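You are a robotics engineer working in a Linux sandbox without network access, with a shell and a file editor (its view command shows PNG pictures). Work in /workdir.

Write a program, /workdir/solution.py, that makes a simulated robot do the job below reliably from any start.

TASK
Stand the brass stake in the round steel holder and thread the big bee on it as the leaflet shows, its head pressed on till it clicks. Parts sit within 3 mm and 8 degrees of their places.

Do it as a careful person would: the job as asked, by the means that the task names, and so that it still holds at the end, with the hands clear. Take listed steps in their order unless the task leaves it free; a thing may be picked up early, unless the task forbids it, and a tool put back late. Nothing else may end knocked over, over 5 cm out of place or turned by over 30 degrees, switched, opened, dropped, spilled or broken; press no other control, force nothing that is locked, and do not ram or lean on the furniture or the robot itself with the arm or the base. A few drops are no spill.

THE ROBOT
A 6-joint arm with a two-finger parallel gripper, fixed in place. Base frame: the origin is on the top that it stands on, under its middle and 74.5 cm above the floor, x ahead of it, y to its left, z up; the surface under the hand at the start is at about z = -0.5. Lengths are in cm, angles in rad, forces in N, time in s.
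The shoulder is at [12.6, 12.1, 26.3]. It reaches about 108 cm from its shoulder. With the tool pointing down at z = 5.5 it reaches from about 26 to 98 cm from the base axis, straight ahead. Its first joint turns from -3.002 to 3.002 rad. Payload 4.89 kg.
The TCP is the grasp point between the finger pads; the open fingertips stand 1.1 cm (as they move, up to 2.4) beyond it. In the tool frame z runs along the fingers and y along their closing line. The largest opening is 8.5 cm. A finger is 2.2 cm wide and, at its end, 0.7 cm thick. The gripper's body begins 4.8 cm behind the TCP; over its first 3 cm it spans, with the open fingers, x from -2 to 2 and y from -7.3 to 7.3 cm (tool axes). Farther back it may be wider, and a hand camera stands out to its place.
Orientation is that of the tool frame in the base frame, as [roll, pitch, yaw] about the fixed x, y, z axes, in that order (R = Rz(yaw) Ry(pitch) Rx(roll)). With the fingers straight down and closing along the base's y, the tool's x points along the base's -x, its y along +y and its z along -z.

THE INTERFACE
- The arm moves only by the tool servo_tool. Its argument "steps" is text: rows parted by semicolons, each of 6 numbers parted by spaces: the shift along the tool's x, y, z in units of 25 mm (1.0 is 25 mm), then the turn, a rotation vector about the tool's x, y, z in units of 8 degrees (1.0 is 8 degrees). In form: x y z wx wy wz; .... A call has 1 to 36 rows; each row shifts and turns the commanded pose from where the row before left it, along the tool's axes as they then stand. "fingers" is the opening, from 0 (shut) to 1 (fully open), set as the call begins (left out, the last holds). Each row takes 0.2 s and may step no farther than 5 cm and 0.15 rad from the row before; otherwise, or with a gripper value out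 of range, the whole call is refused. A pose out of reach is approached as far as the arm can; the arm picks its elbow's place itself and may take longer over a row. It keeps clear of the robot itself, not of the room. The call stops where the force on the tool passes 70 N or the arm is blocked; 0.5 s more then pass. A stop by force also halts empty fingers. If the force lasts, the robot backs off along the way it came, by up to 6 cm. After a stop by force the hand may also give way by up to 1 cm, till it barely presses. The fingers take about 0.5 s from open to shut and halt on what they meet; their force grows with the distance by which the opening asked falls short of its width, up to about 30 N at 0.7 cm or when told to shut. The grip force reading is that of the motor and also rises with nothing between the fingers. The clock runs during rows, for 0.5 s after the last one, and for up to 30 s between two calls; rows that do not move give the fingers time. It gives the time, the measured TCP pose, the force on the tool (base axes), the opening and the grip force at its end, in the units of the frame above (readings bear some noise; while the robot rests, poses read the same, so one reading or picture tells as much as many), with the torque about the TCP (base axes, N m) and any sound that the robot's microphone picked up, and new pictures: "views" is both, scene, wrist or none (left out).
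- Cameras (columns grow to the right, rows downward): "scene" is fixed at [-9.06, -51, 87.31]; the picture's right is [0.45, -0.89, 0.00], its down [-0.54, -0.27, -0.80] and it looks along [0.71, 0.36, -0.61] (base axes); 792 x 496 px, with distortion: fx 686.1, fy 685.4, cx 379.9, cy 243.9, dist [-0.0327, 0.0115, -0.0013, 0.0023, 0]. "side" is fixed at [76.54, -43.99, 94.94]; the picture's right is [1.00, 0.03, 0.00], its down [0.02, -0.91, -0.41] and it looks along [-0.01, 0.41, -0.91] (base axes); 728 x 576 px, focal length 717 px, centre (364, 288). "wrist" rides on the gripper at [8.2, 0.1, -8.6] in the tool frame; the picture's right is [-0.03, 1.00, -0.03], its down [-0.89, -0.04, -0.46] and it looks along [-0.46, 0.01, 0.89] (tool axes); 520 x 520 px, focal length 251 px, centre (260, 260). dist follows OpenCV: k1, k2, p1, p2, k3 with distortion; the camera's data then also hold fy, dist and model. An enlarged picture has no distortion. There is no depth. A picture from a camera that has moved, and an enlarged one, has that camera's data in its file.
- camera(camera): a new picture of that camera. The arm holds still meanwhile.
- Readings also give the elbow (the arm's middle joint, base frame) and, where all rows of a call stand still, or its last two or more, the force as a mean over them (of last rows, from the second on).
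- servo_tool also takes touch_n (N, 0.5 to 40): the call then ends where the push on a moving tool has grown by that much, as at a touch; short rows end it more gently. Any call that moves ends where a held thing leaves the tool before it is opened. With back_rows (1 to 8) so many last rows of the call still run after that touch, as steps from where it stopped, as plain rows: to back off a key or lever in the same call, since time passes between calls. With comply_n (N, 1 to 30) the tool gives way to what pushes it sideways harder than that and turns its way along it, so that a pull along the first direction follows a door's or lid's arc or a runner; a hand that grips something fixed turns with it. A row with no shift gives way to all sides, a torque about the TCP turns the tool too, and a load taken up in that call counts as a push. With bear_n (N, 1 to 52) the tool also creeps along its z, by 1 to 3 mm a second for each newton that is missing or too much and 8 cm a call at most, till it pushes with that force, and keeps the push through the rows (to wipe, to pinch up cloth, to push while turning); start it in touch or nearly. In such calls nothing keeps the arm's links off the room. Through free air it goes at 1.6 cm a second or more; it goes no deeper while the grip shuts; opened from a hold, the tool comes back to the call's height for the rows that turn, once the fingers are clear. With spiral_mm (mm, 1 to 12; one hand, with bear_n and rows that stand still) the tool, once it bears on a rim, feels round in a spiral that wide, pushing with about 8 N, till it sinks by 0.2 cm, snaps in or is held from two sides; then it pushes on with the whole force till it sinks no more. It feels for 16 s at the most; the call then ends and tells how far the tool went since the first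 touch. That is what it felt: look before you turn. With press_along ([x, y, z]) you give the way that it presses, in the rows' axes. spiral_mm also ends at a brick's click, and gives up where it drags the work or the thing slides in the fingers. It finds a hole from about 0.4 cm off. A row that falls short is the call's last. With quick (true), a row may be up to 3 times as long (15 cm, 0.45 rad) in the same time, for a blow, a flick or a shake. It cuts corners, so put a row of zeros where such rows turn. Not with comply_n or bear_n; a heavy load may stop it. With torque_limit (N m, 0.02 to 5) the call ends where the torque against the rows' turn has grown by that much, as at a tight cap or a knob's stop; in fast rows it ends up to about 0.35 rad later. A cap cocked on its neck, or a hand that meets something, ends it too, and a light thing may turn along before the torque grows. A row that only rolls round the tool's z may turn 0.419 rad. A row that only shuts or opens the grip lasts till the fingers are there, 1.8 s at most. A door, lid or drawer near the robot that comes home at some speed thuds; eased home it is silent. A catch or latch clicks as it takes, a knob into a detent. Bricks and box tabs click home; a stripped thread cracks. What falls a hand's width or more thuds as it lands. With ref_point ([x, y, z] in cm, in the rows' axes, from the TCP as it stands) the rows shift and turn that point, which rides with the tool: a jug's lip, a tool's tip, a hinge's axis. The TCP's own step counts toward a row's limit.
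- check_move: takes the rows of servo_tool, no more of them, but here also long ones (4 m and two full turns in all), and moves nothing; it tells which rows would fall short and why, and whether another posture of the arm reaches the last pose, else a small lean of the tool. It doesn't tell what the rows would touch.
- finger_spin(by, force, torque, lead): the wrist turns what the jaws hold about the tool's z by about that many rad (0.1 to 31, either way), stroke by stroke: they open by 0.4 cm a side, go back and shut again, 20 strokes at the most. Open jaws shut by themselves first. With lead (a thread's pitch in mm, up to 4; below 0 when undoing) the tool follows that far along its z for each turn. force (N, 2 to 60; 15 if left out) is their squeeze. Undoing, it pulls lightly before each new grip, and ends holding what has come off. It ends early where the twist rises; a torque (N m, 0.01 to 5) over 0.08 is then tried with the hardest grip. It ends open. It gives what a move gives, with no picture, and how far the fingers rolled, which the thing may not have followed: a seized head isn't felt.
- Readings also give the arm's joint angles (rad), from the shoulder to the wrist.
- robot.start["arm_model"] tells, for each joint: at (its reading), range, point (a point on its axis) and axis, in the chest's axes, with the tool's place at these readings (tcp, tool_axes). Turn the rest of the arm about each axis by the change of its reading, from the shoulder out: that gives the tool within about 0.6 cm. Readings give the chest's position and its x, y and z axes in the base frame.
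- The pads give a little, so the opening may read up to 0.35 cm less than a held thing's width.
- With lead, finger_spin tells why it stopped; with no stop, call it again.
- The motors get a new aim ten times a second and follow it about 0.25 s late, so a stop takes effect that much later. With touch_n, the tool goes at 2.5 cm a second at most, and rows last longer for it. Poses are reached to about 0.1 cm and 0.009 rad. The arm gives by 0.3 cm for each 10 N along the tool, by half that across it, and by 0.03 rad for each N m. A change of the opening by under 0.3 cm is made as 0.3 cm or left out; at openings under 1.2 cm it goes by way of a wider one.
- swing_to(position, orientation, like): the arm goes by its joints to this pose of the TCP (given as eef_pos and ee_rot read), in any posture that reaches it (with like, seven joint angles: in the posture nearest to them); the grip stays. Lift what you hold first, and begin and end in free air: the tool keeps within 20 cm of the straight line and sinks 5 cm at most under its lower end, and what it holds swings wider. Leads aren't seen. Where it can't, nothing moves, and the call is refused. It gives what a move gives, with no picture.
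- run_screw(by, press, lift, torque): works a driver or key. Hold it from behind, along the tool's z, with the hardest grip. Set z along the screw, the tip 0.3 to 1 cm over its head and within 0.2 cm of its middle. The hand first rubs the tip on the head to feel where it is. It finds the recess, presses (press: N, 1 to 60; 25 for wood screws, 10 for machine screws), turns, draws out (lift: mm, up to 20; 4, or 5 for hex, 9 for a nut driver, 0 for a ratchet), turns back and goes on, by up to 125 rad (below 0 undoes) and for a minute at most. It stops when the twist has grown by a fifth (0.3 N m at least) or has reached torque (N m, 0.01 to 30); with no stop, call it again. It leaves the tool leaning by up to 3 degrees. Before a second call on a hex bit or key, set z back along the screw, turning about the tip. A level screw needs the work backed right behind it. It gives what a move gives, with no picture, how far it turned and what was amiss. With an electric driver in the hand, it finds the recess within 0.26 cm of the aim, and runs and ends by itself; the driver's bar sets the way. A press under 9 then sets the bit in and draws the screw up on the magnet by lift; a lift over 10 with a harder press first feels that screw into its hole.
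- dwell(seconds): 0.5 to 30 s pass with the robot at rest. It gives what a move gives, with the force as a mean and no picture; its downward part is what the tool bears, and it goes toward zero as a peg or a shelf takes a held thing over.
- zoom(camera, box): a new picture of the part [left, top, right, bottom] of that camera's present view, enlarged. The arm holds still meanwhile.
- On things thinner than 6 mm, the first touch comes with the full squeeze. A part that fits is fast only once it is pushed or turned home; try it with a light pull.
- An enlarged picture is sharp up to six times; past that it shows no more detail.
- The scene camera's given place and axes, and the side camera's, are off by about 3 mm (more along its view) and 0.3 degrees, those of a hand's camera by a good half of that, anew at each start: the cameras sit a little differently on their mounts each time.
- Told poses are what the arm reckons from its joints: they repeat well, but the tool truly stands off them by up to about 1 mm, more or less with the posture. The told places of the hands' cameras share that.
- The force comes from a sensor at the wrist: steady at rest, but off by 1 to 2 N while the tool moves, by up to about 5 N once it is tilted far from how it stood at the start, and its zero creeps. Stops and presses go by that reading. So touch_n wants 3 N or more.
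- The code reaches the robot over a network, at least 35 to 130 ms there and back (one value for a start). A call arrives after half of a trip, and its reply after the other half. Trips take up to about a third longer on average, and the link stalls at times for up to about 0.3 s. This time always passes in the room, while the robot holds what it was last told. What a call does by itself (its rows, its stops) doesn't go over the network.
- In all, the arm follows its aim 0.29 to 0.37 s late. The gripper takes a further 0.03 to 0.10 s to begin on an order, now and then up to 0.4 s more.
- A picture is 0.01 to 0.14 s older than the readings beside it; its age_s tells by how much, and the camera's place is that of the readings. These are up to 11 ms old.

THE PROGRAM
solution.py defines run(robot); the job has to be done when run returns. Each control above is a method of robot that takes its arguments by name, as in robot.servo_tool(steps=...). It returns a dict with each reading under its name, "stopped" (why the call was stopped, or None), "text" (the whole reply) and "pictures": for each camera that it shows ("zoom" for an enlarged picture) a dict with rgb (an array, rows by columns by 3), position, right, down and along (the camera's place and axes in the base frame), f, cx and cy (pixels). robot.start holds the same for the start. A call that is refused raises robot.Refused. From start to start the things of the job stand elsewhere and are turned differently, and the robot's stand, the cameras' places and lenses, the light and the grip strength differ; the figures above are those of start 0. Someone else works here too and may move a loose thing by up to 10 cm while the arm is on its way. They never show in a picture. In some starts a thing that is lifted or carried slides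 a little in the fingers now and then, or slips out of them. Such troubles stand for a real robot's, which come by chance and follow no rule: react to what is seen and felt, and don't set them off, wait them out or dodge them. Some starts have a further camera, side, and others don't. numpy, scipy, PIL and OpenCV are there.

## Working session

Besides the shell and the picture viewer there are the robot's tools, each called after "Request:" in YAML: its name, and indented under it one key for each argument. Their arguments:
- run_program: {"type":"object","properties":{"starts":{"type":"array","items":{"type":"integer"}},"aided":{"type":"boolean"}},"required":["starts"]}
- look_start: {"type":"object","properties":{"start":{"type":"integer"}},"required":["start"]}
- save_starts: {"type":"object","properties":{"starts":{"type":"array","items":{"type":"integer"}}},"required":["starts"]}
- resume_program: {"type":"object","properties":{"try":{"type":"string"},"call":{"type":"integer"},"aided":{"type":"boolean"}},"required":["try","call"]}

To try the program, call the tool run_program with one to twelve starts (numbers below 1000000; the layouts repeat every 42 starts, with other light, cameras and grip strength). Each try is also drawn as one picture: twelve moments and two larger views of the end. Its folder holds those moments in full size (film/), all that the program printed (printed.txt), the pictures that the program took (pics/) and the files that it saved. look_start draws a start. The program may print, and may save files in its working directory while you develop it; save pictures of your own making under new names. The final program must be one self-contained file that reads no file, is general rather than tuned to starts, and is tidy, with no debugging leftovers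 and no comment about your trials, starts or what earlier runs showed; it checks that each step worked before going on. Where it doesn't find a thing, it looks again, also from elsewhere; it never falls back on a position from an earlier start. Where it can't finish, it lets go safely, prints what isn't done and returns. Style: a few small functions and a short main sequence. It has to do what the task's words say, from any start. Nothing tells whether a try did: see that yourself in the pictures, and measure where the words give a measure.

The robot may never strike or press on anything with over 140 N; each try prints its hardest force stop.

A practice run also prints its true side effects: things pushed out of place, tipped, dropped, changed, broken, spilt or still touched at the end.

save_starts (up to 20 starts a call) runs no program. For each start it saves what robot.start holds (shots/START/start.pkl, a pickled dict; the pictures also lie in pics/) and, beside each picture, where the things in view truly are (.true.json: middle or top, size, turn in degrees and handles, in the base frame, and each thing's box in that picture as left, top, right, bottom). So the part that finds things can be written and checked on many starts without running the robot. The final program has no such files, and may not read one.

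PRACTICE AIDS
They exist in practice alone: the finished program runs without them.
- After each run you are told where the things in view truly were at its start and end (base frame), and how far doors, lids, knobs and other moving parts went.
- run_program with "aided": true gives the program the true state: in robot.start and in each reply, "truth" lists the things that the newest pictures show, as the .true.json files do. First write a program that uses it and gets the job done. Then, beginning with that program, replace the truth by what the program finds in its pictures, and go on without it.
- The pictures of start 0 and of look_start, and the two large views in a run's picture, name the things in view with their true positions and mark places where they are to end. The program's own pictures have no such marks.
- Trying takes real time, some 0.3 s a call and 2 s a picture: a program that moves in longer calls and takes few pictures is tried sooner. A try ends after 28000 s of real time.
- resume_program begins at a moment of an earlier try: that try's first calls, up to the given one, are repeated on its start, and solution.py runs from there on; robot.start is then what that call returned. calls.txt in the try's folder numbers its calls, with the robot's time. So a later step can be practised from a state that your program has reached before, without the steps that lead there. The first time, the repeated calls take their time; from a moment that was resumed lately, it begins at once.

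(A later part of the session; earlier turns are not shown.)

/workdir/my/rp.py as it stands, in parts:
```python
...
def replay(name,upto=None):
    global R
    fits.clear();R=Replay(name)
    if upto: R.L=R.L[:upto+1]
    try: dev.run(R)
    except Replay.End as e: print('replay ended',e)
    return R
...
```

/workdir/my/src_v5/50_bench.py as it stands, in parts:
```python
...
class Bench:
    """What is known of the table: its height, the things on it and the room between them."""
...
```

```bash
cd /workdir; cat src/10_geom.py src/20_shapes.py src/25_kinds.py src/30_match.py
```

```text
"""Stand the brass stake in the steel holder and build the big bee on it.

Lengths are in cm, angles in rad; poses are 4x4 matrices in the base frame.
"""
import itertools
from contextlib import suppress
from dataclasses import dataclass

import cv2
import numpy as np
from numpy.linalg import inv, norm
from scipy import ndimage
from scipy.spatial.distance import cdist
from scipy.spatial.transform import Rotation

UP = np.array([0.0, 0.0, 1.0])


class Trouble(Exception):
    """A step did not work out and may be tried again."""


class Stuck(Exception):
    """The job cannot go on."""


# ---------------------------------------------------------------- geometry

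def pose(position=(0, 0, 0), turn=(0, 0, 0)):
    out = np.eye(4)
    out[:3, :3] = Rotation.from_rotvec(turn).as_matrix()
    out[:3, 3] = position
    return out


def apply(frame, points):
    return np.asarray(points) @ frame[:3, :3].T + frame[:3, 3]


def shifted(frame, by):
    return pose(by) @ frame


def unit(v):
    return v / np.maximum(norm(v, axis=-1, keepdims=True), 1e-9)


def wrap(angle):
    return (angle + np.pi) % (2 * np.pi) - np.pi


def heading(angle):
    return np.array([np.cos(angle), np.sin(angle), 0.0])


def bearing(v):
    return np.arctan2(v[1], v[0])


def hand_pose(position, azimuth, lean):
    """Tool pose with a level closing line, the camera side facing `azimuth` and raised by `lean`."""
    return pose(position, azimuth * UP) @ pose(turn=(np.pi, 0, 0)) @ pose(turn=(0, lean, 0))


def fingertip(opening):
    """How far the fingertips stand beyond the TCP."""
    return np.sqrt(5.715 ** 2 - (opening / 2 - 0.6) ** 2) - 3.28


def project(pic, points):
    """Pixel of each point; points behind the camera land far outside the picture."""
    d = np.asarray(points) - pic["position"]
    depth = np.maximum(d @ pic["along"], 1e-3)
    return np.stack([pic["cx"] + pic["f"] * (d @ pic["right"]) / depth,
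                     pic["cy"] + pic["f"] * (d @ pic["down"]) / depth], -1)


def sample(image, pixels):
    """Image values at a 2-D array of pixels, zero outside the image."""
    return cv2.remap(image, np.clip(pixels, -9, 9999).astype(np.float32), None, cv2.INTER_LINEAR)


# ---------------------------------------------------------------- shapes
# A shape maps the camera's place in the shape's frame to its outline: rows of a point, the
# tangent there and a half width (0 for an edge, the radius for a wire).

def polyline(corners, spacing=0.08, radius=0.0):
    corners = np.asarray(corners, float)
    sides = np.diff(corners, axis=0)
    ends = np.r_[0, np.cumsum(norm(sides, axis=1))]
    at = np.arange(spacing / 2, ends[-1], spacing)
    i = np.searchsorted(ends, at) - 1
    return np.c_[corners[i] + unit(sides[i]) * (at - ends[i])[:, None], unit(sides[i]), np.full(len(i), radius)]


def circle(z, radius):
    a = np.linspace(0, 2 * np.pi, 73)
    return np.stack([radius * np.cos(a), radius * np.sin(a), np.full(73, z)], 1)


def silhouette(profile, eye, spacing):
    """Outline of a convex turned body given as (height, radius) pairs."""
    points = np.concatenate([circle(z, r) for z, r in profile])
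    rays = (points - eye) @ np.linalg.svd((points.mean(0) - eye)[None])[2].T
    hull = cv2.convexHull((1e3 * rays[:, 1:] / rays[:, :1]).astype(np.float32), returnPoints=False)[:, 0]
    return polyline(points[np.r_[hull, hull[0]]], spacing)


def turned(profile, rims=()):
    """Shape of a turned body: its silhouette and the rims on the end that faces the camera."""
    spacing = max(r for _, r in profile) / 22

    def shape(eye):
        seen = [polyline(circle(z, r), spacing) for z, r in rims if (eye[2] - z) * np.sign(z) > 1]
        return np.concatenate([silhouette(profile, eye, spacing)] + seen)
    return shape


def both_ends(half):
    return [(-z, r) for z, r in half[::-1]] + half


def bore(z, mouth=0.34, radius=0.237):
    return [(z, mouth), (z - mouth + radius, radius)]


def placed(shape, frame):
    def moved(eye):
        outline = shape(apply(inv(frame), eye))
        return np.c_[apply(frame, outline[:, :3]), outline[:, 3:6] @ frame[:3, :3].T, outline[:, 6]]
    return moved


def together(*shapes):
    return lambda eye: np.concatenate([shape(eye) for shape in shapes])


def unhidden(outline, eye, radius):
    """Drop what lies behind a ball of this radius round the origin."""
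    rays = unit(outline[:, :3] - eye)
    behind = (outline[:, :3] * rays).sum(1) > 0
    return outline[~behind | (norm(np.cross(rays, eye), axis=1) > radius)]


FEELERS = np.concatenate([polyline([(0.42 * side, 0, 1.14), (0.61 * side, 0, 1.89), (1.1 * side, 0, 2.19)], 0.025, 0.055)
                          for side in (1, -1)])
EYES = np.concatenate([apply(pose(turn=a * UP) @ pose(turn=(1.35, 0, 0)), circle(1.21, 0.165)[:-1:6])
                       for a in (0.39, -0.39)])
ball_shape = turned([(1.2 * np.sin(a), 1.22 * np.cos(a)) for a in np.linspace(-1.3, 1.3, 9)])
skull_shape = turned([(-1.02, 0.59), (-0.76, 1.03), (-0.33, 1.2), (0.33, 1.2), (0.87, 0.97), (1.15, 0.48)])


def head_shape(eye):
    return np.concatenate([skull_shape(eye), unhidden(FEELERS, eye, 1.15)])


hub_shape = turned(both_ends([(0.49, 0.7), (0.52, 0.67)]), both_ends([(0.52, 0.67), (0.52, 0.29)]))


def wings_shape(eye):
    x = np.array([0.9, 1.93, 2.93, 3.69, 4.43, 4.92, 5.25, 5.44, 4.93, 4.34, 3.57, 2.75, 1.93, 0.9])
    y = np.array([-0.07, -0.27, -0.47, -0.54, -0.34, 0.12, 0.69, 1.38, 1.91, 2.26, 2.39, 2.09, 1.44, 0.58])
    blade = np.c_[x, y, 0.202 * x + 0.058 * y - 0.49]
    return np.concatenate([hub_shape(eye)] + [unhidden(polyline(blade * [side, 1, 1], 0.07), eye, 0.8)
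                                              for side in (1, -1)])


def wing_ends_shape(eye):
    outline = wings_shape(eye)
    return outline[abs(outline[:, 0]) > 2.9]


def point_shape(eye):
    """A pointed end of the stake, up to z = 0."""
    outline = silhouette([(-1.0, 0.2), (-0.23, 0.2), (0.0, 0.077)], eye, 0.025)
    return outline[outline[:, 2] > -0.6]


def rod_shape(low, high):
    return lambda eye: polyline([low * UP, high * UP], 0.1, 0.2)


TIP, COLLAR_TOP, HOLE_DEPTH = 16.0, 7.0, 2.8  # along the stake from its foot
collar_shape = placed(turned(both_ends([(0.54, 0.6), (0.58, 0.56)]), [(0.58, 0.56)]), pose(6.4 * UP))
tip_shape = placed(point_shape, pose(TIP * UP))
stake_top_shape = together(collar_shape, rod_shape(COLLAR_TOP + 0.2, TIP - 0.6), tip_shape)
stake_shape = together(stake_top_shape, rod_shape(0.6, 4.6), placed(point_shape, pose(turn=(np.pi, 0, 0))))


def pads_shape(opening):
    """Straight edges of the finger pads in the tool frame."""
    y, z = opening / 2, fingertip(opening)
    edges = np.array([[(0.7, y, z), (-0.7, y, z)], [(-1.1, y, z - 0.4), (-1.1, y, z - 3.2)],
                      [(1.1, y + 0.66, z - 0.4), (1.1, y + 0.66, z - 3.5)]])
    return lambda eye: np.concatenate([polyline(e * [1, side, 1], 0.04) for e in edges for side in (1, -1)])


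# ---------------------------------------------------------------- the things of the job

@dataclass(eq=False)
class Kind:
    name: str
    warm: bool  # yellow, brass or wood rather than black or grey
    radius: float
    rests: dict  # for each tilt in degrees at which it can rest, the height of its origin
    shape: object
    balls: list  # (x, y, z, radius) that enclose it

    def resting(self, tilt, spot=0):
        return pose(spot + self.rests[tilt] * UP, (np.radians(tilt), 0, 0))


@dataclass(eq=False)
class Thing:
    kind: Kind
    frame: np.ndarray
    quality: float = 1.0

    def tilt(self):
        return np.degrees(np.arccos(np.clip(self.frame[2, 2], -1, 1)))

    def lies(self):
        return 15 < self.tilt() < 165

    def is_planted(self):
        return self.kind is STAKE and not self.lies()

    def rest_height(self):
        return self.kind.rests[min(self.kind.rests, key=lambda tilt: abs(tilt - self.tilt()))]

    def grip_point(self):
        along = 0 if self.kind is not STAKE else COLLAR_TOP + 2 if self.lies() else TIP - 1.5
        return apply(self.frame, along * UP)

    def carried_by(self, frame):
        return Thing(self.kind, frame @ self.frame)


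def balls_of(things):
    return np.array([[*apply(t.frame, ball[:3]), ball[3]] for t in things for ball in t.kind.balls]).reshape(-1, 4)


def round_kind(name, warm, rests, profile, rims):
    radius = max(r for _, r in profile)
    return Kind(name, warm, radius, rests, turned(profile, rims), [(0, 0, 0, np.hypot(radius, 0.8 * rests[0]))])


FLAT_PROFILE = both_ends([(0.4, 1.8), (0.503, 1.755)])
FLAT = {0: 0.55, 90: 1.8}, FLAT_PROFILE, both_ends([(0.503, 1.755)] + bore(0.55))
YELLOW = round_kind("yellow flat bead", True, *FLAT)
BLACK = round_kind("black flat bead", False, *FLAT)
BARREL = round_kind("barrel bead", True, {0: 0.8, 90: 1.45}, both_ends([(0.405, 1.45), (0.682, 1.333)]),
                    both_ends([(0.682, 1.333)] + bore(0.8)))
TAIL = round_kind("tail bead", False, {0: 1.0, 49: 1.27, 87: 1.55, 180: 1.0},
                  [(-1, 0.815), (-0.51, 1.24), (-0.11, 1.47), (0.19, 1.566), (0.9, 1.6), (1, 1.5)],
                  [(1, 1.5), (-1, 0.815), (-1, 0.34)] + bore(1))
NUT = round_kind("thumb nut", True, {0: 0.7}, both_ends([(0.7, 1.4)]), [(0.7, 0.45)])
REST = round_kind("stake rest", True, {0: 1.5}, both_ends([(1.5, 2.8)]), [(1.5, 2.8)])
HOLDER = round_kind("holder", False, {0: 1.7}, [(1.55, 3.8), (1.7, 3.65)], [(1.7, 0.43), (1.5, 0.22)])
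WINGS = Kind("wings", False, 0.7, {0: 0.53}, wings_shape,
             [(0, 0, 0, 0.9), (2.2, 0.6, 0, 1.3), (-2.2, 0.6, 0, 1.3), (3.8, 0.9, 0.3, 1.75), (-3.8, 0.9, 0.3, 1.75)])
HEAD = Kind("head", False, 1.2, {0: 1.03, 90: 1.2}, head_shape,
            [(0, 0, 0, 1.3), (0.8, 0, 1.9, 0.5), (-0.8, 0, 1.9, 0.5)])
STAKE = Kind("stake", True, 0.2, {0: 0.6, 92.6: 0.92}, stake_shape, [(0, 0, z, 0.9) for z in np.arange(0.5, TIP, 1.5)])
LEAFLET_ORDER = [STAKE, TAIL, YELLOW, BLACK, YELLOW, WINGS, BARREL, HEAD]


# ---------------------------------------------------------------- outline matching

def edge_strength(pic, blur, pixels, normals, widths):
    """Height of the colour step across an outline, and what is left of it beyond the step along it."""
    if blur not in pic:
        smooth = cv2.GaussianBlur(pic["rgb"].astype(np.float32), (0, 0), blur)
        pic[blur] = [cv2.Sobel(smooth, cv2.CV_32F, dx, 1 - dx, scale=0.31 * blur) for dx in (1, 0)]
    flank = normals * (np.maximum(widths, blur) * (widths > 0))[:, None]
    nx, ny = normals.T[:, :, None].astype(np.float32)
    (ax, ay), (bx, by) = ([sample(g, pixels + side) for g in pic[blur]] for side in (flank, -flank))
    product = ((ax * nx + ay * ny) * (bx * nx + by * ny)).sum(-1)
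    across = np.sqrt(np.maximum(np.where(widths > 0, -product, product), 0))
    along = np.sqrt(abs(((ax * ny - ay * nx) * (bx * ny - by * nx)).sum(-1)))
    return across, np.maximum(across - 2 * along - 2, 0)


def seen_outline(pic, shape, frame):
    """A shape's outline as far as it is in the picture: points, pixels, normals and half widths."""
    outline = shape(apply(inv(frame), pic["position"]))
    points = apply(frame, outline[:, :3])
    pixels = project(pic, points)
    along = unit(project(pic, apply(frame, outline[:, :3] + 0.01 * outline[:, 3:6])) - pixels)
    widths = outline[:, 6] * pic["f"] / ((points - pic["position"]) @ pic["along"])
    keep = ((pixels > 3) & (pixels < np.array(pic["rgb"].shape[1::-1]) - 4)).all(1)
    if "fingers" in pic:
        keep &= sample(pic["fingers"], pixels[None])[0] == 0
    return points[keep], pixels[keep], along[keep, ::-1] * [1, -1], widths[keep]


def flow(frame, modes, points):
    """Motion of the points under each mode (a shift and a turn about the frame's origin)."""
    return modes[:, None, :3] + np.cross(modes[:, None, 3:], points - frame[:3, 3])


def nudged(frame, twist):
    return shifted(pose(turn=twist[3:]) @ shifted(frame, -frame[:3, 3]), frame[:3, 3] + twist[:3])


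def coarse_match(pic, shape, frame, modes):
    """Best placing of the outline on a grid over the first two modes, and its score."""
    points, pixels, normals, widths = (v[::2] for v in seen_outline(pic, shape, frame))
    if len(points) < 10:
        return frame, 0.0
    motion = flow(frame, modes[:2], points)
    spans = norm(project(pic, points + motion) - pixels, axis=-1).max(1)
    axes = [np.linspace(-1, 1, 2 * min(int(s / 3) + 1, 35) + 1) for s in spans]
    grid = np.stack(np.meshgrid(*axes), -1).reshape(-1, 2)
    _, clean = edge_strength(pic, 3.0, project(pic, points + np.tensordot(grid, motion, 1)), normals, widths)
    score = (clean / (clean + 15)).mean(1)
    return nudged(frame, grid[score.argmax()] @ modes[:2]), score.max()


def edge_offsets(pic, shape, frame, modes, reach):
    """Per outline point: the distance to the likeliest edge, its change per mode, and its weight."""
    points, pixels, normals, widths = seen_outline(pic, shape, frame)
    if len(points) == 0:
        return np.zeros(1), np.zeros((1, len(modes))), np.zeros(1)
    steps = np.linspace(-reach, reach, 41)
    across, clean = edge_strength(pic, 1.2, pixels + steps[:, None, None] * normals, normals, widths)
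    peaks = (across == ndimage.maximum_filter1d(across, 5, axis=0, mode="constant", cval=1e9))
    trust = peaks * clean / (clean + 15)
    best = (trust * np.exp(-(steps[:, None] / reach) ** 2)).argmax(0)
    slopes = ((project(pic, points + 0.01 * flow(frame, modes, points)) - pixels) * normals).sum(-1).T / 0.01
    return steps[best], slopes, trust[best, np.arange(len(best))]


def refine(pics, shape, frame, modes):
    """Pull the outline onto the edges; gives the pose and the share of the outline that found one."""
    moved = np.zeros(len(modes))
    for reach in (9, 7, 5, 4, 3, 3):
        found = [edge_offsets(pic, shape, frame, modes, reach) for pic in pics]
        offset, slopes, trust = (np.concatenate(v) for v in zip(*found))
        step = np.zeros(len(modes))
        for _ in range(5):
            weight = 0.3 * trust / (1 + ((offset - slopes @ step) / (0.3 * reach)) ** 2) ** 2
            step = np.linalg.solve((slopes.T * weight) @ slopes + np.eye(len(modes)),
                                   (slopes.T * weight) @ offset - moved)
        moved += step
        frame = nudged(frame, step @ modes)
    return frame, np.mean((abs(offset - slopes @ step) < 1.5) & (trust > 0.25))


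def match(pics, shape, guesses, modes, tries=1):
    """Fit a shape to the pictures, from the most promising of some guessed poses."""
    starts = sorted((coarse_match(pics[0], shape, guess, modes) for guess in guesses), key=lambda fit: -fit[1])
    return max((refine(pics, shape, frame, modes) for frame, _ in starts[:tries]), key=lambda fit: fit[1])


def freedom(shifts, turns=(0, 0, 0), axes=np.eye(4)):
    """Modes of a fit: how far it may shift along and turn about each of the axes."""
    modes = np.kron(np.eye(2), axes[:3, :3].T) * np.r_[shifts, turns][:, None]
    return modes[modes.any(1)]
```

```bash
cd /workdir; cat src/40_arm.py src/60_plan.py
```

```text
# ---------------------------------------------------------------- the arm

SHOULDER = np.array([6.0, 0.0, 26.3])
TRAVEL_HEIGHT = 31.0
GIVE = 0.03  # of the arm, per newton
MOST_SWING = 1.87  # of the first joint, before the upper arm meets the mast of its stand


def posture(tool):
    """For tool poses: points along the wrist and forearm, the reach to spare and the last joint's angle."""
    x, z = tool[..., :3, 0], tool[..., :3, 2]
    wrist = tool[..., :3, 3] - 24.2 * z
    out = (wrist - SHOULDER) * [1, 1, 0]
    sine = 13.4 / norm(out, axis=-1, keepdims=True)
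    left = unit(out) * sine + np.cross(UP, unit(out)) * np.sqrt(abs(1 - sine ** 2))
    back = unit(np.cross(left, z))
    forearm = wrist + 10 * back - 13.4 * left
    inward = (SHOULDER - forearm) / 81.7
    stretch = norm(inward, axis=-1)
    to_elbow = inward + np.cross(left, unit(inward)) * np.sqrt(np.maximum(1 - stretch ** 2, 0))[..., None]
    points = [wrist + 10 * back] + [forearm + d * to_elbow for d in (0, 9, 18)]
    roll = np.arctan2((np.cross(back, x) * z).sum(-1), (back * x).sum(-1))
    return np.stack(points, -2), 81.7 * (1 - stretch), roll


def swing(tool):
    """The first joint's angle for tool poses."""
    return bearing((posture(tool)[0][..., 1, :] - SHOULDER).T)


def within_reach(tool, spare):
    """Tool poses moved clear of the mast, and drawn in toward the shoulder until this much reach is left."""
    tool = tool.copy()
    excess = (swing(tool) - np.clip(swing(tool), -MOST_SWING, MOST_SWING))[..., None]
    tool[..., :3, 3] -= excess * np.cross(UP, tool[..., :3, 3] - SHOULDER)
    lack = np.maximum(spare - posture(tool)[1], 0)[..., None]
    tool[..., :2, 3] -= 1.1 * lack * unit(tool[..., :2, 3] - SHOULDER[:2])
    return tool


def way_up(tool):
    """Poses from above a tool pose to the travelling height."""
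    rise = np.zeros_like(tool)
    rise[..., 2, 3] = np.maximum(TRAVEL_HEIGHT - tool[..., 2, 3], 0)
    return [within_reach(tool + share * rise, 0.3 + 2 * share ** 2) for share in (0.15, 0.4, 0.7, 1)]


def path(start, goal, step):
    """Poses along a straight line, rolling the hand the way round that its last joint allows."""
    axis = np.cross(start[:3, 2], goal[:3, 2])
    tilt = np.arctan2(norm(axis), start[:3, 2] @ goal[:3, 2])
    roll = posture(goal)[2] - posture(start)[2]
    roll += wrap(bearing((pose(turn=tilt * unit(axis)) @ start)[:3, :3].T @ goal[:3, 0]) - roll)
    way = goal[:3, 3] - start[:3, 3]
    count = int(max(norm(way) / step, np.hypot(tilt, roll) / 0.14)) + 1
    return [nudged(start, t * np.r_[way, tilt * unit(axis)]) @ pose(turn=t * roll * UP)
            for t in np.arange(1, count + 1) / count]


class Arm:
    """Moves the tool and takes pictures with the hand's camera."""

    def __init__(self, robot):
        self.robot = robot
        self.clicked = False
        self.note(robot.start)
        self.view = robot.camera(camera="wrist")["pictures"]["wrist"]
        self.view_tool = self.goal = self.tool
        self.camera_error = np.zeros(3)
        self.held = None  # the thing in the fingers, with its pose in the tool frame
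        self.taken_from = None

    def note(self, reply):
        self.reply = reply
        self.tool = pose(reply["eef_pos"], Rotation.from_euler("xyz", reply["ee_rot"]).as_rotvec())
        self.width = reply["grip_width"]
        self.hindrance = "the arm cannot get there" if "out of reach" in reply["text"] else reply["stopped"]
        self.clicked |= any(sound in str(reply.get("heard")) for sound in ("snap", "click"))

    def move(self, *goals, step=4.0, **options):
        """Go through the poses; False if a touch, a force or the end of its reach stopped the arm."""
        poses, self.goal = [self.tool], goals[-1]
        for goal in goals:
            poses += path(poses[-1], goal, step)
        steps = [inv(a) @ b for a, b in zip(poses, poses[1:] + poses[-1:])]
        rows = [np.r_[s[:3, 3] / 2.5, Rotation.from_matrix(s[:3, :3]).as_rotvec(degrees=True) / 8] for s in steps]
        for first in range(0, len(rows), 36):
            text = ";".join(" ".join(f"{v:.5f}" for v in row) for row in rows[first:first + 36])
            self.note(self.robot.servo_tool(steps=text, **options))
            if self.held and self.width < self.held.kind.radius:
                name, self.held = self.held.kind.name, None
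                raise Trouble(f"the {name} slipped out of the fingers")
            if self.hindrance:
                return False
        return True

    def go(self, *goals, **options):
        if not self.move(*goals, **options):
            raise Trouble(self.hindrance)

    def travel(self, goal, **options):
        self.go(*way_up(self.tool))
        self.go(*way_up(goal)[::-1], within_reach(goal, 0.3), **options)

    def swing_round(self, direction):
        """Rise, then turn about the shoulder till the hand is in this direction."""
        self.move(shifted(self.tool, max(TRAVEL_HEIGHT - self.tool[2, 3], 0) * UP))
        out = shifted(self.tool, -SHOULDER)
        self.move(*(pose(SHOULDER, turn * UP) @ out for turn in np.linspace(0, direction - bearing(out[:3, 3]), 12)))

    def grip(self, opening):
        self.move(self.tool, fingers=float(np.clip(opening / 8.5, 0, 1)))

    def release(self):
        thing, self.held = self.held.carried_by(self.tool), None
        self.grip(self.width + 1.5)
        return thing

    def holding(self, place):
        """The tool pose that has the held thing at this place."""
        return place @ inv(self.held.frame)

    def look(self, points, margin):
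        """A picture enlarged to show the points and a margin round them."""
        points = apply(self.view_tool @ inv(self.tool), np.atleast_2d(points))
        pixels, size = project(self.view, points), len(self.view["rgb"])
        pad = margin * self.view["f"] / abs((points - self.view["position"]) @ self.view["along"])[:, None]
        low, high = (pixels - pad).min(0), (pixels + pad).max(0)
        half = int(np.clip((high - low).max() / 2, size / 12 + 1, size / 2))
        centre = np.clip((low + high) / 2, half, size - half).astype(int)
        pic = self.robot.zoom(camera="wrist", box=np.r_[centre - half, centre + half].tolist())["pictures"]["zoom"]
        pic = dict(pic, position=pic["position"] - self.tool[:3, :3] @ self.camera_error)
        return dict(pic, fingers=finger_mask(pic, self.tool, self.width))

    def look_past_held(self, points, margin):
        pic = self.look(points, margin)
        if self.held:
            frame = self.tool @ self.held.frame
            outline = apply(frame, self.held.kind.shape(apply(inv(frame), pic["position"]))[:, :3])
            blank_out(pic["fingers"], project(pic, outline))
        return pic

    def calibrate(self):
        """Find how the camera sits on its bracket from where it sees the open fingers."""
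        if self.camera_error.any():
            return
        self.grip(8.5)
        pics = [self.look(apply(self.tool, (0, y, -0.4)), 2.8) for y in (4.6, -4.6)]
        pics = [dict(pic, fingers=0 * pic["fingers"]) for pic in pics]
        guesses = [self.tool @ pose(d * np.array([-0.68, 0, 0.73])) for d in np.arange(-0.8, 0.9, 0.2)]
        modes = freedom((0.8, 0.8, 0.5), axes=self.tool @ pose(turn=(0, -0.75, 0)))
        seen, quality = match(pics, pads_shape(8.5), guesses, modes, tries=len(guesses))
        if quality > 0.5:
            self.camera_error = (inv(self.tool) @ seen)[:3, 3]


def robot_balls(tools, opening):
    """Per tool pose, balls that enclose the hand and forearm; the eight at the fingers' ends come first."""
    y, z = opening / 2, fingertip(opening)
    finger = [(x, y + 0.35, z - back, radius) for x in (0.6, -0.6) for back, radius in ((0.5, 0.55), (2, 0.65))]
    finger += [(0, y + 1.6, z - 4.8, 1.6), (0, 4 + 0.3 * y, -6.5, 2.1)]
    body = [(0, 0, -7, 3), (0, 0, -11, 4.2), (0, 0, -16, 4.5), (0, 0, -21, 5), (0, 0, -26, 6),
            (8, 0, -8.8, 3.2), (5.5, 0, -12, 2.6)]
    hand = np.array([(x, side * y, z, r) for x, y, z, r in finger for side in (1, -1)] + body)
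    points = hand[:, :3] @ tools[:, :3, :3].transpose(0, 2, 1) + tools[:, None, :3, 3]
    radii = np.r_[hand[:, 3], 6.5, 6.5, 5, 5]
    return np.dstack([np.concatenate([points, posture(tools)[0]], 1), np.tile(radii, (len(tools), 1))])


def blank_out(mask, pixels):
    cv2.fillConvexPoly(mask, cv2.convexHull(pixels.astype(np.int32)), 1)


def finger_mask(pic, tool, opening):
    """Where the fingers hide the view."""
    mask = np.zeros(pic["rgb"].shape[:2], np.uint8)
    for side, (thick, near, far) in itertools.product((1, -1), ((0.75, -0.05, 3.8), (2.4, 3.0, 6.0))):
        corners = [(x, side * (opening / 2 + y), fingertip(opening) - z)
                   for x in (-1.15, 1.15) for y in (-0.03, thick) for z in (near, far)]
        blank_out(mask, project(pic, apply(tool, corners)))
    return mask


# ---------------------------------------------------------------- choosing grasps

LEANS = np.radians([-60, -50, -40, -30, -20, -10, 0, 10, 20, 25, 30, 35, 40, 45, 50, 55, 60])
TURNS = np.radians(np.arange(0, 360, 10))


def skew(thing, turn):
    """How far from square the fingers meet a thing when they come from this side."""
    return round(abs(wrap(2 * turn)) / 2, 3) if thing.lies() or thing.kind is WINGS else 0.0


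def opening_for(kind, askew=False):
    return min(2 * kind.radius + (5 if askew else 1.1 if kind is WINGS else 1.5), 8.5)


def grasp_pose(thing, turn, lean):
    """Tool pose that takes a thing from a side, with the pads' lower corners just above its underside."""
    kind, frame, centre = thing.kind, thing.frame, thing.grip_point()
    if thing.is_planted():
        return shifted(frame, centre - frame[:3, 3]) @ hand_pose((0, 0, 0), turn, lean)
    sin, cos = np.sin(abs(lean) + 1e-6), np.cos(lean)
    spare = 0.4 if kind is HEAD and not thing.lies() else 0.13  # the head may creep up while it is pressed on
    height = thing.rest_height() + centre[2] - frame[2, 3] - spare
    ahead = min(height * (cos / sin - sin / cos) / 2, (1.1 - height * sin) / cos)
    if thing.lies() and kind is not STAKE and sin > 0.45:
        ahead = max(ahead, 2.2 * cos - kind.rests[0] + 0.1)  # once it is upright, the pads must not reach below it
    across, depth = ahead * cos + height * sin - 1.1, height * cos - ahead * sin
    facing = bearing(frame[:3, 2 if thing.lies() else 0])
    return (hand_pose(centre, facing + turn, lean)
            @ pose((-np.sign(lean) * across, 0, depth - fingertip(2 * kind.radius))))


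def rating(bench, tools, opening, others):
    """How good tool poses are to work at and to rise from; minus infinity where they will not do."""
    _, spare, roll = posture(tools)
    lean = np.arccos(np.clip(-tools[:, 2, 2], -1, 1))
    score = 0.5 * np.minimum(spare - 2.5, 0) - lean ** 2 + 0.5 * np.minimum(tools[:, 2, 0], 0) - 0.05 * abs(roll)
    for mishap in bench.mishaps:
        score -= 3 * np.exp(-np.square((tools - mishap) / (0.6, 0.6, 0.6, 6)).sum((1, 2)))
    able = (spare > 0.4) & (abs(roll) < 2.98) & (abs(swing(tools)) < MOST_SWING)
    able &= (lean < 1.2) & (abs(tools[:, 2, 1]) < 0.15)
    gap = np.min([bench.clearance(t, opening, others) for t in [tools[able]] + way_up(tools[able])], axis=0)
    score[able] += np.where(gap > 0, 3 * np.minimum(gap - 1, 0), -np.inf)
    return np.where(able, score, -np.inf)


def is_clear(bench, tools):
    """Whether the hand can pass through these poses with the thing that it holds."""
    others, held = balls_of(bench.things + bench.bee()), balls_of(map(bench.arm.held.carried_by, tools))
    return (abs(posture(tools)[2]).max() < 3 and bench.clearance(tools, bench.arm.width, others).min() > 0.8
            and bench.gap(held, others) > 0.2 and (held[:, 2] - held[:, 3]).min() > bench.height + 1)


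def low_route(bench, goal):
    """Poses that bring the held thing above a tool pose, keeping it low for as long as the way is clear."""
    start = bench.arm.tool
    way = (goal - start)[:3, 3]
    for rise, share in itertools.product((0, 2, 4, 7, 11, 15, 20), (0.8, 0.6, 0.4, 0.2, 0)):
        top, turned_hand = max(rise, way[2] + 2), shifted(goal, way * [share - 1, share - 1, -1])
        corners = [shifted(start, rise * UP), shifted(turned_hand, rise * UP), shifted(turned_hand, top * UP),
                   shifted(goal, (top - way[2]) * UP)]
        tools = within_reach(np.concatenate([path(a, b, 3.0) for a, b in zip(corners, corners[1:])]), 0.35)
        if is_clear(bench, tools):
            return [within_reach(corners[0], 0.35), *tools]
    return way_up(start) + way_up(goal)[::-1]


def seat_level(bench, kind):
    """Where along the stake the next part belongs."""
    if kind in (STAKE, HEAD):
        return TIP if kind is HEAD else 0.0
    return COLLAR_TOP + sum(2 * part.rest_height() for part in bench.parts) + kind.rests[0]


def seats(bench, kind):
    """The poses in the stake's frame that the next part may have; the head faces the way the wings do."""
    turns = [bearing(part.frame[:3, 0]) for part in bench.parts if part.kind is WINGS and kind is HEAD] or TURNS
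    return np.array([pose(seat_level(bench, kind) * UP, turn * UP) for turn in turns])


def plan(bench, thing, early):
    """The way to grasp a thing next, and where to set it down if it cannot go straight to its seat.

    If it is too early to mount it, it will have to get there past the bee that stands by then.
    """
    leans = LEANS[LEANS <= 0] if thing.is_planted() else LEANS  # else the fingers would hide the stake's foot
    kind, ways = thing.kind, list(itertools.product(TURNS, leans))
    grips = inv(thing.frame) @ np.array([grasp_pose(thing, *way) for way in ways])
    skews = np.array([skew(thing, turn) for turn, _ in ways])
    square = np.where(skews > 0, -np.inf, 0)
    now = then = balls_of(bench.things + bench.bee())

    def rated(places, others, askew=False):
        return np.reshape([rating(bench, p @ grips, opening_for(kind, askew), others) for p in places], (-1, len(ways)))

    if kind is STAKE or thing.tilt() < 15:
        there = square + rated(bench.socket() @ seats(bench, kind), balls_of(bench.loose()))
        stops, then = [None] * len(there), bench.in_the_end() if early else now
    else:
        stops = bench.free_places(Thing(kind, kind.resting(0 if thing.lies() else 87, bench.height * UP)))
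        there = square + rated(stops, now)
    scores = there + rated([thing.frame], then)
    if scores.max(initial=-np.inf) < -5 and not thing.is_planted():
        here = np.maximum(square + rated([thing.frame], now), rated([thing.frame], now, askew=True) - 4 * skews)
        here[:, skews > {WINGS: 0.55, HEAD: 1.6}.get(kind, 1.1)] = -np.inf
        handier = bench.free_places(thing)
        onward = (rated(handier, then) + there.max(0, initial=-np.inf)).max(1, keepdims=True)
        stops, scores = stops + handier, np.r_[scores, here + rated(handier, now) + onward - 1]
    if not np.isfinite(scores).any():
        return None, None
    stop, way = np.unravel_index(scores.argmax(), scores.shape)
    return ways[way], stops[stop]
```

```bash
cd /workdir; cat src/70_steps.py; ls runs | tail -14; ls runs/028_start132 runs/028_start132/pics | head -60
```

```text
# ---------------------------------------------------------------- checking by sight

def stack_shape(parts):
    """What shows of the stake and the topmost of its parts."""
    if not parts:
        return stake_top_shape
    top = parts[-1]
    shape = placed(hub_shape if top.kind is WINGS else top.kind.shape, top.frame)
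    if top.kind is HEAD:
        return shape
    if top.kind is WINGS:  # their brass hub hardly shows against the yellow bead below
        shape = together(shape, placed(turned(FLAT_PROFILE), parts[-2].frame))
    return together(shape, rod_shape(top.frame[2, 3] + top.rest_height(), TIP - 0.3), tip_shape)


def sight_part(pics, stake, part):
    """How well a part shows on the stake; measures which way the wings point."""
    frame, winged = stake.frame @ part.frame, part.kind is WINGS
    wobble = freedom((0.05, 0.05, 0.05), (0.1, 0.1, 0.3 * winged), frame)[::-1]
    guesses = frame @ np.array(spun(np.eye(4), 12 if winged else 1))
    seen, quality = match(pics, wing_ends_shape if winged else part.kind.shape, guesses, wobble, tries=3)
    if winged and quality > 0.3:
        part.frame = pose(part.frame[:3, 3], bearing((inv(stake.frame) @ seen)[:3, 0]) * UP)
    return quality


def sight_stake(bench, stake, parts=()):
    """Measure how the stake stands, and see that the topmost of its parts sits in its place."""
    shown = [part for part in parts if part.kind is WINGS or part is parts[-1]]
    points = apply(stake.frame, np.r_[[TIP * UP], balls_of(shown)[:, :3] if parts else [COLLAR_TOP * UP]])
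    start = bench.arm.tool
    for back, aside in ((2, 5.5), (5, 8)):
        pics = bench.stereo(start, back, aside, points)
        frame, quality = match(pics, stack_shape(parts), [stake.frame], SWAY)
        if quality > 0.3 and abs(frame[2, 3] - stake.rest_height() - bench.height) < 0.4:
            stake.frame = frame
            qualities = [quality] + [sight_part(pics, stake, part) for part in shown]
            if qualities[-1] > 0.3:
                return
    raise Trouble(f"the {parts[-1].kind.name if parts else 'stake'} is not seen in its place")


def slides(held):
    """The ways in which a thing may have slid and tipped between the pads."""
    if held.kind is STAKE:
        shifts, tips = -np.arange(-0.6, 3.4, 0.3)[:, None] * held.frame[:3, 2], np.linspace(-0.3, 0.3, 7)
    else:
        shifts, tips = np.arange(-0.6, 0.7, 0.2)[:, None] * UP, [0] if held.kind is HEAD else np.linspace(-0.2, 0.2, 5)
    return [pose(turn=(0, tip, 0)) @ pose(shift) for shift in shifts for tip in tips]


def sight_held(arm):
    """Measure how the held thing sits in the fingers, where it may have slid; False if it isn't seen."""
    kind, pivot = arm.held.kind, arm.tool @ pose(1.5 * UP)
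    thing = arm.held.carried_by(arm.tool)
    pics = [arm.look(balls[:, :3], 2.8) for balls in np.array_split(balls_of([thing]), 1 + (kind is STAKE))]
    shape = placed(kind.shape, inv(pivot) @ thing.frame)
    swivel = 0.25 * (kind in (WINGS, HEAD)) * thing.frame[:3, 2]
    swivel = [np.r_[np.cross(swivel, (pivot - thing.frame)[:3, 3]), swivel]]
    tight = freedom((0.1, 0.1, 0), (0.02, 0.03, 0.02), pivot)[[1, 0, 2, 3, 4]]
    loose = freedom((0.7, 0.1, 0.3), (0.02, 0.06, 0.02), pivot)[[0, 4, 1, 2, 3, 5]]
    in_place = match(pics, shape, [pivot], np.r_[swivel, tight])
    slid = match(pics, shape, pivot @ slides(arm.held), np.r_[loose, swivel], tries=4)
    seen, quality = slid if slid[1] > in_place[1] + 0.12 else in_place
    if quality > 0.35:
        arm.held.frame = inv(arm.tool) @ seen @ inv(pivot) @ thing.frame
    return quality > 0.35


# ---------------------------------------------------------------- steps

def best_pose(bench, tools, opening, others):
    scores = rating(bench, np.array(tools), opening, balls_of(others))
    if not np.isfinite(scores).any():
        raise Trouble("there is no room for the hand")
    return scores.argmax()


def feel_table(bench):
    """Take the table's height from the things on it, then more closely from a light touch."""
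    arm = bench.arm
    spots = list(bench.free_spots())
    bench.height = np.median([thing.frame[2, 3] - thing.rest_height() for thing in bench.things])
    tools = [hand_pose(spot + (bench.height + fingertip(2)) * UP, turn, 0) for spot in spots for turn in TURNS]
    tool = tools[best_pose(bench, tools, 2, bench.things)]
    arm.travel(shifted(tool, 1.5 * UP), fingers=2 / 8.5)
    arm.move(shifted(tool, -UP), step=0.12, touch_n=4)
    if arm.reply["stopped"]:
        bench.height, bench.height_doubt = arm.tool[2, 3] - fingertip(arm.width), 0.1


def approach(bench, thing, way):
    """Go above a thing and measure it; False if it turns out to need another grasp."""
    planned, tilt = grasp_pose(thing, *way), thing.tilt()
    bench.arm.travel(shifted(planned, 5 * UP), fingers=opening_for(thing.kind, skew(thing, way[0])) / 8.5)
    if thing.is_planted():
        sight_stake(bench, thing)
    else:
        bench.look_again(thing)
    needed = grasp_pose(thing, *way)
    return norm((needed - planned)[:3, :3]) < 0.2 and abs(thing.tilt() - tilt) < 10 and posture(needed)[1] > 0.25


def pick(bench, thing, way):
    """Take hold of a thing from above it, and lift it."""
    arm, kind, goal, askew = bench.arm, thing.kind, grasp_pose(thing, *way), skew(thing, way[0])
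    arm.go(shifted(goal, (5 if kind is STAKE else 3.5) * UP))
    arm.move(goal, touch_n=5)
    if norm((arm.tool - goal)[:3, 3]) > 0.25:
        raise Trouble(f"the fingers met something on their way to the {kind.name}")
    arm.grip(0)
    if arm.width < kind.radius or abs(arm.width - 2 * kind.radius) > (2 if askew else 0.3):
        arm.grip(max(opening_for(kind, askew), arm.width + 0.5))
        raise Trouble(f"the fingers missed the {kind.name}")
    off_centre = apply(inv(arm.tool), thing.grip_point()) * [0, 1, 0]
    arm.held, arm.taken_from = thing.carried_by(pose(-off_centre) @ inv(arm.tool)), thing.frame
    arm.go(shifted(arm.tool, 3.5 * (thing.frame[:3, 2] if thing.is_planted() else UP)), step=1.0)
    if thing.is_planted():
        sight_held(arm)


def carry(bench, goal):
    bench.arm.go(*low_route(bench, goal), within_reach(goal, 0.3))


def put_down(bench, place):
    """Set the held thing down and rise from it; gives the thing as it was left."""
    arm = bench.arm
    hover = (3.5 if arm.held.kind is STAKE else 2) * UP
    carry(bench, shifted(arm.holding(place), hover))
    sight_held(arm)
    arm.go(shifted(arm.holding(place), hover))
    arm.move(arm.holding(place), touch_n=4)
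    thing = arm.release()
    arm.go(*way_up(arm.tool)[:1], step=1.0)
    return Thing(thing.kind, place)


def fetch(bench, thing, early=False):
    """Get a part into the fingers so that it can be mounted, setting it down on the way if need be.

    If it is too early for that, only stand it where it can be reached when its turn comes.
    """
    bench.settle()
    bench.things.remove(thing)
    for _ in range(6):
        way, stop = plan(bench, thing, early)
        if early and stop is None:
            return bench.things.append(thing)
        if way is None:
            break
        grip = inv(thing.frame) @ grasp_pose(thing, *way)
        if approach(bench, thing, way):
            pick(bench, thing, way)
            if stop is None:
                return None
            # The hand keeps its planned pose, even if the thing proved to be rolled about its own axis.
            thing = put_down(bench, min(stop @ YAWS, key=lambda place: norm(bench.arm.holding(place) - stop @ grip)))
    raise Trouble(f"no grasp suits the {thing.kind.name}")


def lay_out(bench, kinds):
    """Before the bee is in the way, see that the parts still to come are upright and within reach."""
    for kind in dict.fromkeys(kinds):
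        for thing in bench.known(kind)[:kinds.count(kind)]:
            fetch(bench, thing, early=True)


def press(arm, home, axis):
    """Push the head down the axis bit by bit, till it has clicked and bears, or won't go on or slides in the grip."""
    unloaded, arm.clicked, touch = arm.reply["wrist_force"][2], False, None
    arm.move(home, touch_n=4)
    for _ in range(40):
        push, left = arm.reply["wrist_force"][2] - unloaded, (arm.tool - home)[:3, 3] @ axis
        level = left + GIVE * push
        touch = level if touch is None or push < 4 else touch
        sliding = arm.held and touch - level > 0.15
        if left < -0.6 or (push > 9 if arm.clicked else push > 48 or sliding):
            break
        arm.move(shifted(home, (left - 0.15) * axis))
    arm.move(shifted(arm.tool, 1.3 * GIVE * max(push, 0) * axis))


def insert(bench, seat):
    """Bring the held part over its seat, lower it in and let it go."""
    arm, kind = bench.arm, bench.arm.held.kind
    entry = HOLE_DEPTH if kind is STAKE else TIP + kind.rests[0] - seat[2, 3]

    def above(height):
        return arm.holding(bench.socket() @ shifted(seat, height * UP))

    carry(bench, above(entry + 1.5))
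    for attempt in range(5):
        if bench.stake:
            sight_stake(bench, bench.stake, bench.parts)
        else:
            bench.look_again(bench.find(HOLDER))
        if not sight_held(arm):
            raise Trouble(f"the {kind.name} sits badly in the fingers")
        aside = 0.2 * heading(2.1 * attempt) * (attempt > 1)
        arm.go(above(entry + 1.5), shifted(above(entry + 0.4), aside))
        if kind is HEAD:
            press(arm, above(0), bench.socket()[:3, 2])
        else:  # no deeper than keeps the stake's tip off the palm
            arm.move(shifted(above(max(entry - 6, 0.12)), aside), touch_n=4)
        clear = above(entry + 2)
        if (above(entry) - arm.tool)[2, 3] > (0.5 if kind is HEAD else 1.2):
            arm.release()
            return arm.go(clear)
        arm.go(clear)
    raise Trouble(f"the {kind.name} does not go into its place")


def press_from_above(bench, head):
    """Press a head that is only partly on, with the fingertips on either side of its feelers."""
    arm = bench.arm
    sight_stake(bench, bench.stake, [head.carried_by(pose(0.5 * UP))])
    crown = bench.stake.frame @ head.frame @ pose(1.1 * UP)
    homes = crown @ [hand_pose((0, 0, 0), turn + off, lean) @ pose((0.9 * np.sign(lean), 0, -fingertip(1)))
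                     for turn in (0, np.pi) for off in (0, -0.15, 0.15) for lean in LEANS]
    home = homes[best_pose(bench, homes, 1, bench.things)]
    arm.travel(shifted(home, 2.5 * UP), fingers=1 / 8.5)
    press(arm, home, crown[:3, 2])
    arm.go(shifted(home, 2.5 * UP), fingers=opening_for(HEAD) / 8.5)
    if not arm.clicked:
        raise Stuck("the head does not click")


def mount(bench, kind):
    """Fetch the next part, put it in its place and see that it sits there."""
    arm = bench.arm
    fetch(bench, bench.find(kind))
    options = seats(bench, kind)
    part = Thing(kind, options[best_pose(bench, arm.holding(bench.socket() @ options), opening_for(kind), bench.things)])
    insert(bench, part.frame)
    if kind is HEAD and not arm.clicked:
        press_from_above(bench, part)
    stake = bench.stake or Thing(STAKE, bench.socket())
    parts = [] if kind is STAKE else bench.parts + [part]
    sight_stake(bench, stake, parts)
    bench.stake, bench.parts = stake, parts


def clear_hands(bench):
    if bench.arm.held:
        put_down(bench, bench.arm.taken_from)
    bench.arm.go(*way_up(bench.arm.tool))


def keep_trying(bench, kind, *later):
    """Mount a part; after a mishap, put it back, look over the table again and start anew."""
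    bench.mishaps.clear()
    for attempt in range(8):
        try:
            if attempt:
                clear_hands(bench)
                bench.survey(kind)
            if not bench.stake:
                bench.search(kind, *later, HOLDER)
            if attempt or not bench.parts:
                lay_out(bench, later)
            return mount(bench, kind)
        except (Trouble, bench.arm.robot.Refused) as trouble:
            print(f"Setback: {trouble}.")
            bench.mishaps.append(bench.arm.goal)
    raise Stuck(f"the {kind.name} could not be put in its place")


def run(robot):
    bench, to_do = Bench(Arm(robot)), list(LEAFLET_ORDER)
    try:
        bench.face_table()
        bench.survey()
        feel_table(bench)
        while to_do:
            keep_trying(bench, *to_do)
            del to_do[0]
    except (Stuck, Trouble, robot.Refused) as reason:
        print(f"Not done: {reason}. Not in place: {', '.join(kind.name for kind in to_do)}.")
    with suppress(Trouble, robot.Refused):
        clear_hands(bench)
027_start110
027_start111
028_start126
028_start127
028_start128
028_start129
028_start130
028_start131
028_start132
028_start133
028_start134
028_start135
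028_start136
028_start138
runs/028_start132:
calls.txt
film
film.png
pics
printed.txt
rec.pkl
solution.py

runs/028_start132/pics:
000_scene.json
000_scene.png
000_side.json
000_side.png
000_wrist.json
000_wrist.png
001_wrist.json
001_wrist.png
002_scene.json
002_scene.png
009_zoom.json
009_zoom.png
010_zoom.json
010_zoom.png
011_zoom.json
011_zoom.png
012_zoom.json
012_zoom.png
014_zoom.json
014_zoom.png
015_zoom.json
015_zoom.png
016_zoom.json
016_zoom.png
017_zoom.json
017_zoom.png
018_zoom.json
018_zoom.png
019_zoom.json
019_zoom.png
020_zoom.json
020_zoom.png
021_zoom.json
021_zoom.png
023_zoom.json
023_zoom.png
024_zoom.json
024_zoom.png
025_zoom.json
025_zoom.png
027_zoom.json
027_zoom.png
028_zoom.json
028_zoom.png
029_zoom.json
029_zoom.png
030_zoom.json
030_zoom.png
035_zoom.json
035_zoom.png
```

```bash
cd /workdir; cat my/isl.py my/multi.py my/p1.py my/rp.py; cat runs/028_start132/printed.txt | head; sed -n 1,50p runs/028_start132/calls.txt | cut -c1-150
```

```text
"""isl.py RUN lo hi x y"""
import rp,dev
from rp import *
lo,hi,x,y=map(float,sys.argv[2:6]);ims=[]
_i=dev.islands;_r=dev.recognise
def i2(t):
    r=_i(t)
    if lo<=rp.R.i<=hi:
        im=np.dstack([t*200]*3)
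        for s,z in r: cv2.circle(im,(int((s[1]+MAP_REACH)/CELL),int((s[0]+MAP_REACH)/CELL)),int(z/CELL),(0,0,255),1)
        ims.append(cv2.resize(cv2.getRectSubPix(im,(110,110),((y+MAP_REACH)/CELL,(x+MAP_REACH)/CELL)),(330,330),interpolation=0))
    return r
def r2(pic,spot,size,*a):
    t=_r(pic,spot,size,*a)
    if lo<=rp.R.i<=hi and norm(spot[:2]-(x,y))<7: print(rp.R.i,spot,round(float(size),2),t and (t.kind.name,t.frame[:3,3],round(float(t.quality),2)))
    return t
dev.islands=i2;dev.recognise=r2
replay(sys.argv[1],int(hi));cv2.imwrite('a.png',mont(ims[:4],4,330,330))
"""multi.py RUN:lo:hi ... -> fits overlay"""
import rp
from rp import *
ims=[]
for a in sys.argv[1:]:
    r,lo,hi,*w=a.split(':');lo=int(lo);hi=int(hi);replay(r,hi)
    for f in fits:
        if lo<=f['i']<=hi and (f['who'] in w if w else f['who'] not in('recognise','calibrate','stake_standing_in')):
            for p in f['pics']:
                im=draw(p,f['shape'],f['F']);cv2.putText(im,'%s %d %s %.2f'%(r[9:],f['i'],f['who'],f['q']),(5,30),0,1,(255,0,0),2);ims.append(im)
n=8 if len(ims)>18 else 6 if len(ims)>15 else 5 if len(ims)>4 else len(ims);w=min(1900//n,450)
cv2.imwrite('a.png',mont(ims,n,w,w))
"""p1.py RUN:call ... -> pictures"""
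from dev import *
ims=[]
for a in sys.argv[1:]:
    r,*cs=a.split(':');L=load(r)
    for c in cs:
        c=int(c)
        while L[c][0]!='zoom': c+=1
        im=L[c][2]['pictures']['zoom']['rgb'][...,::-1].copy();cv2.putText(im,'%s %d'%(r[9:],c),(5,30),0,1,(255,0,0),2);ims.append(im)
n=min(len(ims),5);cv2.imwrite('b.png',mont(ims,n,380,380))
"""replay: rp.py RUN [from_call to_call] -> fits overlay in a.png"""
import dev,sys,inspect,warnings
warnings.simplefilter('ignore')
from dev import *
fits=[];benches=[];R=None
_refine=dev.refine
def refine2(pics,shape,frame,modes):
    F,q=_refine(pics,shape,frame,modes)
    st=[];f=sys._getframe(1)
    while f and len(st)<6: st.append(f.f_code.co_name);f=f.f_back
    fits.append(dict(i=R.i,who=[s for s in st if s not in('match','locate','<listcomp>','<genexpr>')][0],pics=[{k:v for k,v in p.items() if isinstance(k,str)} for p in pics],shape=shape,F=F,q=q,truth=R.truth,G=frame));return F,q
dev.refine=refine2
_init=dev.Bench.__init__
def init2(s,*a): benches.append(s);_init(s,*a)
dev.Bench.__init__=init2
def replay(name,upto=None):
    global R
    fits.clear();R=Replay(name)
    if upto: R.L=R.L[:upto+1]
    try: dev.run(R)
    except Replay.End as e: print('replay ended',e)
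    return R
def showmap(b,f='b.png'):
    im=np.dstack([np.uint8(np.where(b.room>0,200,np.clip(120+8*b.room,0,255)))]*3)
    for x,y,z,r in balls_of(b.things+b.bee()): cv2.circle(im,(int((y+MAP_REACH)/CELL),int((x+MAP_REACH)/CELL)),int(r/CELL),(0,0,255),1)
    c=(SHOULDER+70*heading(b.bearing)+MAP_REACH)/CELL
    return cv2.getRectSubPix(im,(420,420),(c[1],c[0]))
if __name__=='__main__':
    lo,hi=(int(sys.argv[2]),int(sys.argv[3])) if len(sys.argv)>2 else (0,9999)
    replay(sys.argv[1],hi);ims=[]
    for f in fits:
        if lo<=f['i']<=hi and (f['who'] not in('recognise','calibrate') or 'all' in sys.argv):
            for p in f['pics']:
                im=draw(p,f['shape'],f['F']);cv2.putText(im,'%d %s %.2f'%(f['i'],f['who'],f['q']),(5,30),0,1,(255,0,0),2);ims.append(im)
    n=8 if len(ims)>15 else 5 if len(ims)>4 else len(ims);w=min(1900//n,400)
    cv2.imwrite('a.png',mont(ims,n,w,w));cv2.imwrite('b.png',showmap(benches[-1]))
Not done: the holder is not to be found. Not in place: stake, tail bead, yellow flat bead, black flat bead, yellow flat bead, wings, barrel bead, head.
1 0.1 s camera
2 0.2 s camera
3 1.4 s servo_tool
4 4.8 s servo_tool
5 6.6 s servo_tool
6 9.4 s servo_tool
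7 10.6 s servo_tool
8 10.7 s zoom
9 10.8 s zoom
10 11.5 s zoom
11 11.8 s zoom
12 12.0 s zoom
13 12.3 s zoom
14 12.5 s zoom
15 14.2 s zoom
16 16.0 s zoom
17 16.2 s zoom
18 16.4 s zoom
19 18.2 s zoom
20 19.9 s zoom
21 21.7 s zoom
22 23.6 s zoom
23 25.3 s zoom
24 27.0 s zoom
25 28.5 s zoom
26 30.3 s zoom
27 33.7 s servo_tool
28 36.5 s servo_tool
29 36.6 s zoom
30 36.9 s zoom
31 37.0 s zoom
32 37.3 s zoom
33 39.1 s zoom
34 40.8 s zoom
35 40.9 s zoom
36 42.5 s zoom
37 45.7 s servo_tool
38 48.3 s servo_tool
39 48.4 s zoom
40 48.6 s zoom
41 48.8 s zoom
42 50.2 s zoom
43 50.4 s zoom
44 50.6 s zoom
45 52.1 s zoom
46 53.8 s zoom
47 55.2 s zoom
48 56.6 s zoom
49 58.1 s zoom
50 59.4 s zoom
```

```bash
cd /workdir/my; python isl.py 028_start132 0 75 75.4 29.2; python p1.py 028_start132:10:29:39:60
```

```text
30 [76.25 29.5  -0.5 ] 3.48 ('holder', array([75.409, 29.218,  1.085]), 0.89)
replay ended 76 zoom
```

```bash
cd /workdir/my; cat > sv.py <<'E'
"""sv.py RUN [upto]: what each survey found"""
import rp,dev
from rp import *
_s=dev.Bench.survey
def s2(self,*a,**k):
    i=rp.R.i;_s(self,*a,**k)
    print('survey',i,rp.R.i,[x and x.name for x in a],'h %.2f'%self.height,' '.join('%s(%.0f,%.0f %.2f)'%(t.kind.name.split()[0][:5]+('R' if t.kind is dev.REST else ''),*t.frame[:2,3],t.quality) for t in self.things))
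dev.Bench.survey=s2
replay(sys.argv[1],int(sys.argv[2]) if len(sys.argv)>2 else None)
E
python sv.py 028_start132
```

```text
survey 4 66 [] h -0.50 thumb(58,29 0.69) thumb(60,16 0.80) head(67,13 0.36) holde(75,29 0.89) thumb(64,29 0.74) tail(68,19 0.59) stakeR(84,35 0.89) stake(84,35 0.74) yello(89,27 0.85) yello(86,12 0.91) wings(77,19 0.89) head(96,51 0.56) head(92,55 0.40)
survey 69 134 ['black flat bead'] h 2.63 thumb(58,16 0.35) barre(56,27 0.40) black(45,13 0.44) black(48,14 0.43) black(57,10 0.42) thumb(83,13 0.40) thumb(63,28 0.43) barre(58,27 0.50) thumb(60,16 0.39) tail(66,13 0.55) tail(67,19 0.40) thumb(87,26 0.44) head(93,49 0.46) wings(76,19 0.40) thumb(84,14 0.38) wings(112,34 0.38) black(61,40 0.72)
survey 134 189 ['stake'] h 2.63 wings(43,36 0.35) barre(57,28 0.46) thumb(59,17 0.39) yello(84,14 0.38) tail(66,14 0.49) tail(68,20 0.48) head(63,39 0.56) yello(88,27 0.35) wings(77,20 0.41) black(94,49 0.37) head(88,55 0.36) head(69,46 0.43) head(95,53 0.35)
survey 189 250 ['stake'] h 2.63 barre(57,28 0.39) thumb(59,16 0.38) head(46,45 0.39) thumb(64,29 0.47) thumb(58,28 0.46) tail(66,14 0.63) tail(68,19 0.43) yello(88,27 0.51) yello(85,14 0.53) head(93,49 0.67) wings(77,20 0.37)
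survey 250 324 ['holder'] h 2.63 barre(56,27 0.42) barre(58,16 0.47) yello(83,13 0.50) barre(63,28 0.55) barre(58,27 0.47) thumb(60,16 0.49) tail(66,13 0.58) wings(75,19 0.43) thumb(87,26 0.43) head(93,49 0.49) tail(69,19 0.41) wings(117,37 1.00) wings(107,34 1.00) head(95,54 0.43) head(95,72 0.76)
survey 324 381 ['holder'] h 2.63 thumb(59,17 0.42) thumb(57,28 0.42) barre(84,14 0.35) tail(66,14 0.48) tail(68,20 0.43) yello(88,28 0.43) wings(77,20 0.41) head(93,49 0.41) head(95,53 0.40)
survey 381 437 ['holder'] h 2.63 barre(57,28 0.40) thumb(59,16 0.39) thumb(84,13 0.38) thumb(64,29 0.45) thumb(58,28 0.46) tail(66,14 0.61) tail(68,19 0.42) thumb(88,27 0.38) head(93,49 0.66) wings(77,20 0.39) thumb(84,14 0.41)
Not done: the holder is not to be found. Not in place: stake, tail bead, yellow flat bead, black flat bead, yellow flat bead, wings, barrel bead, head.
```

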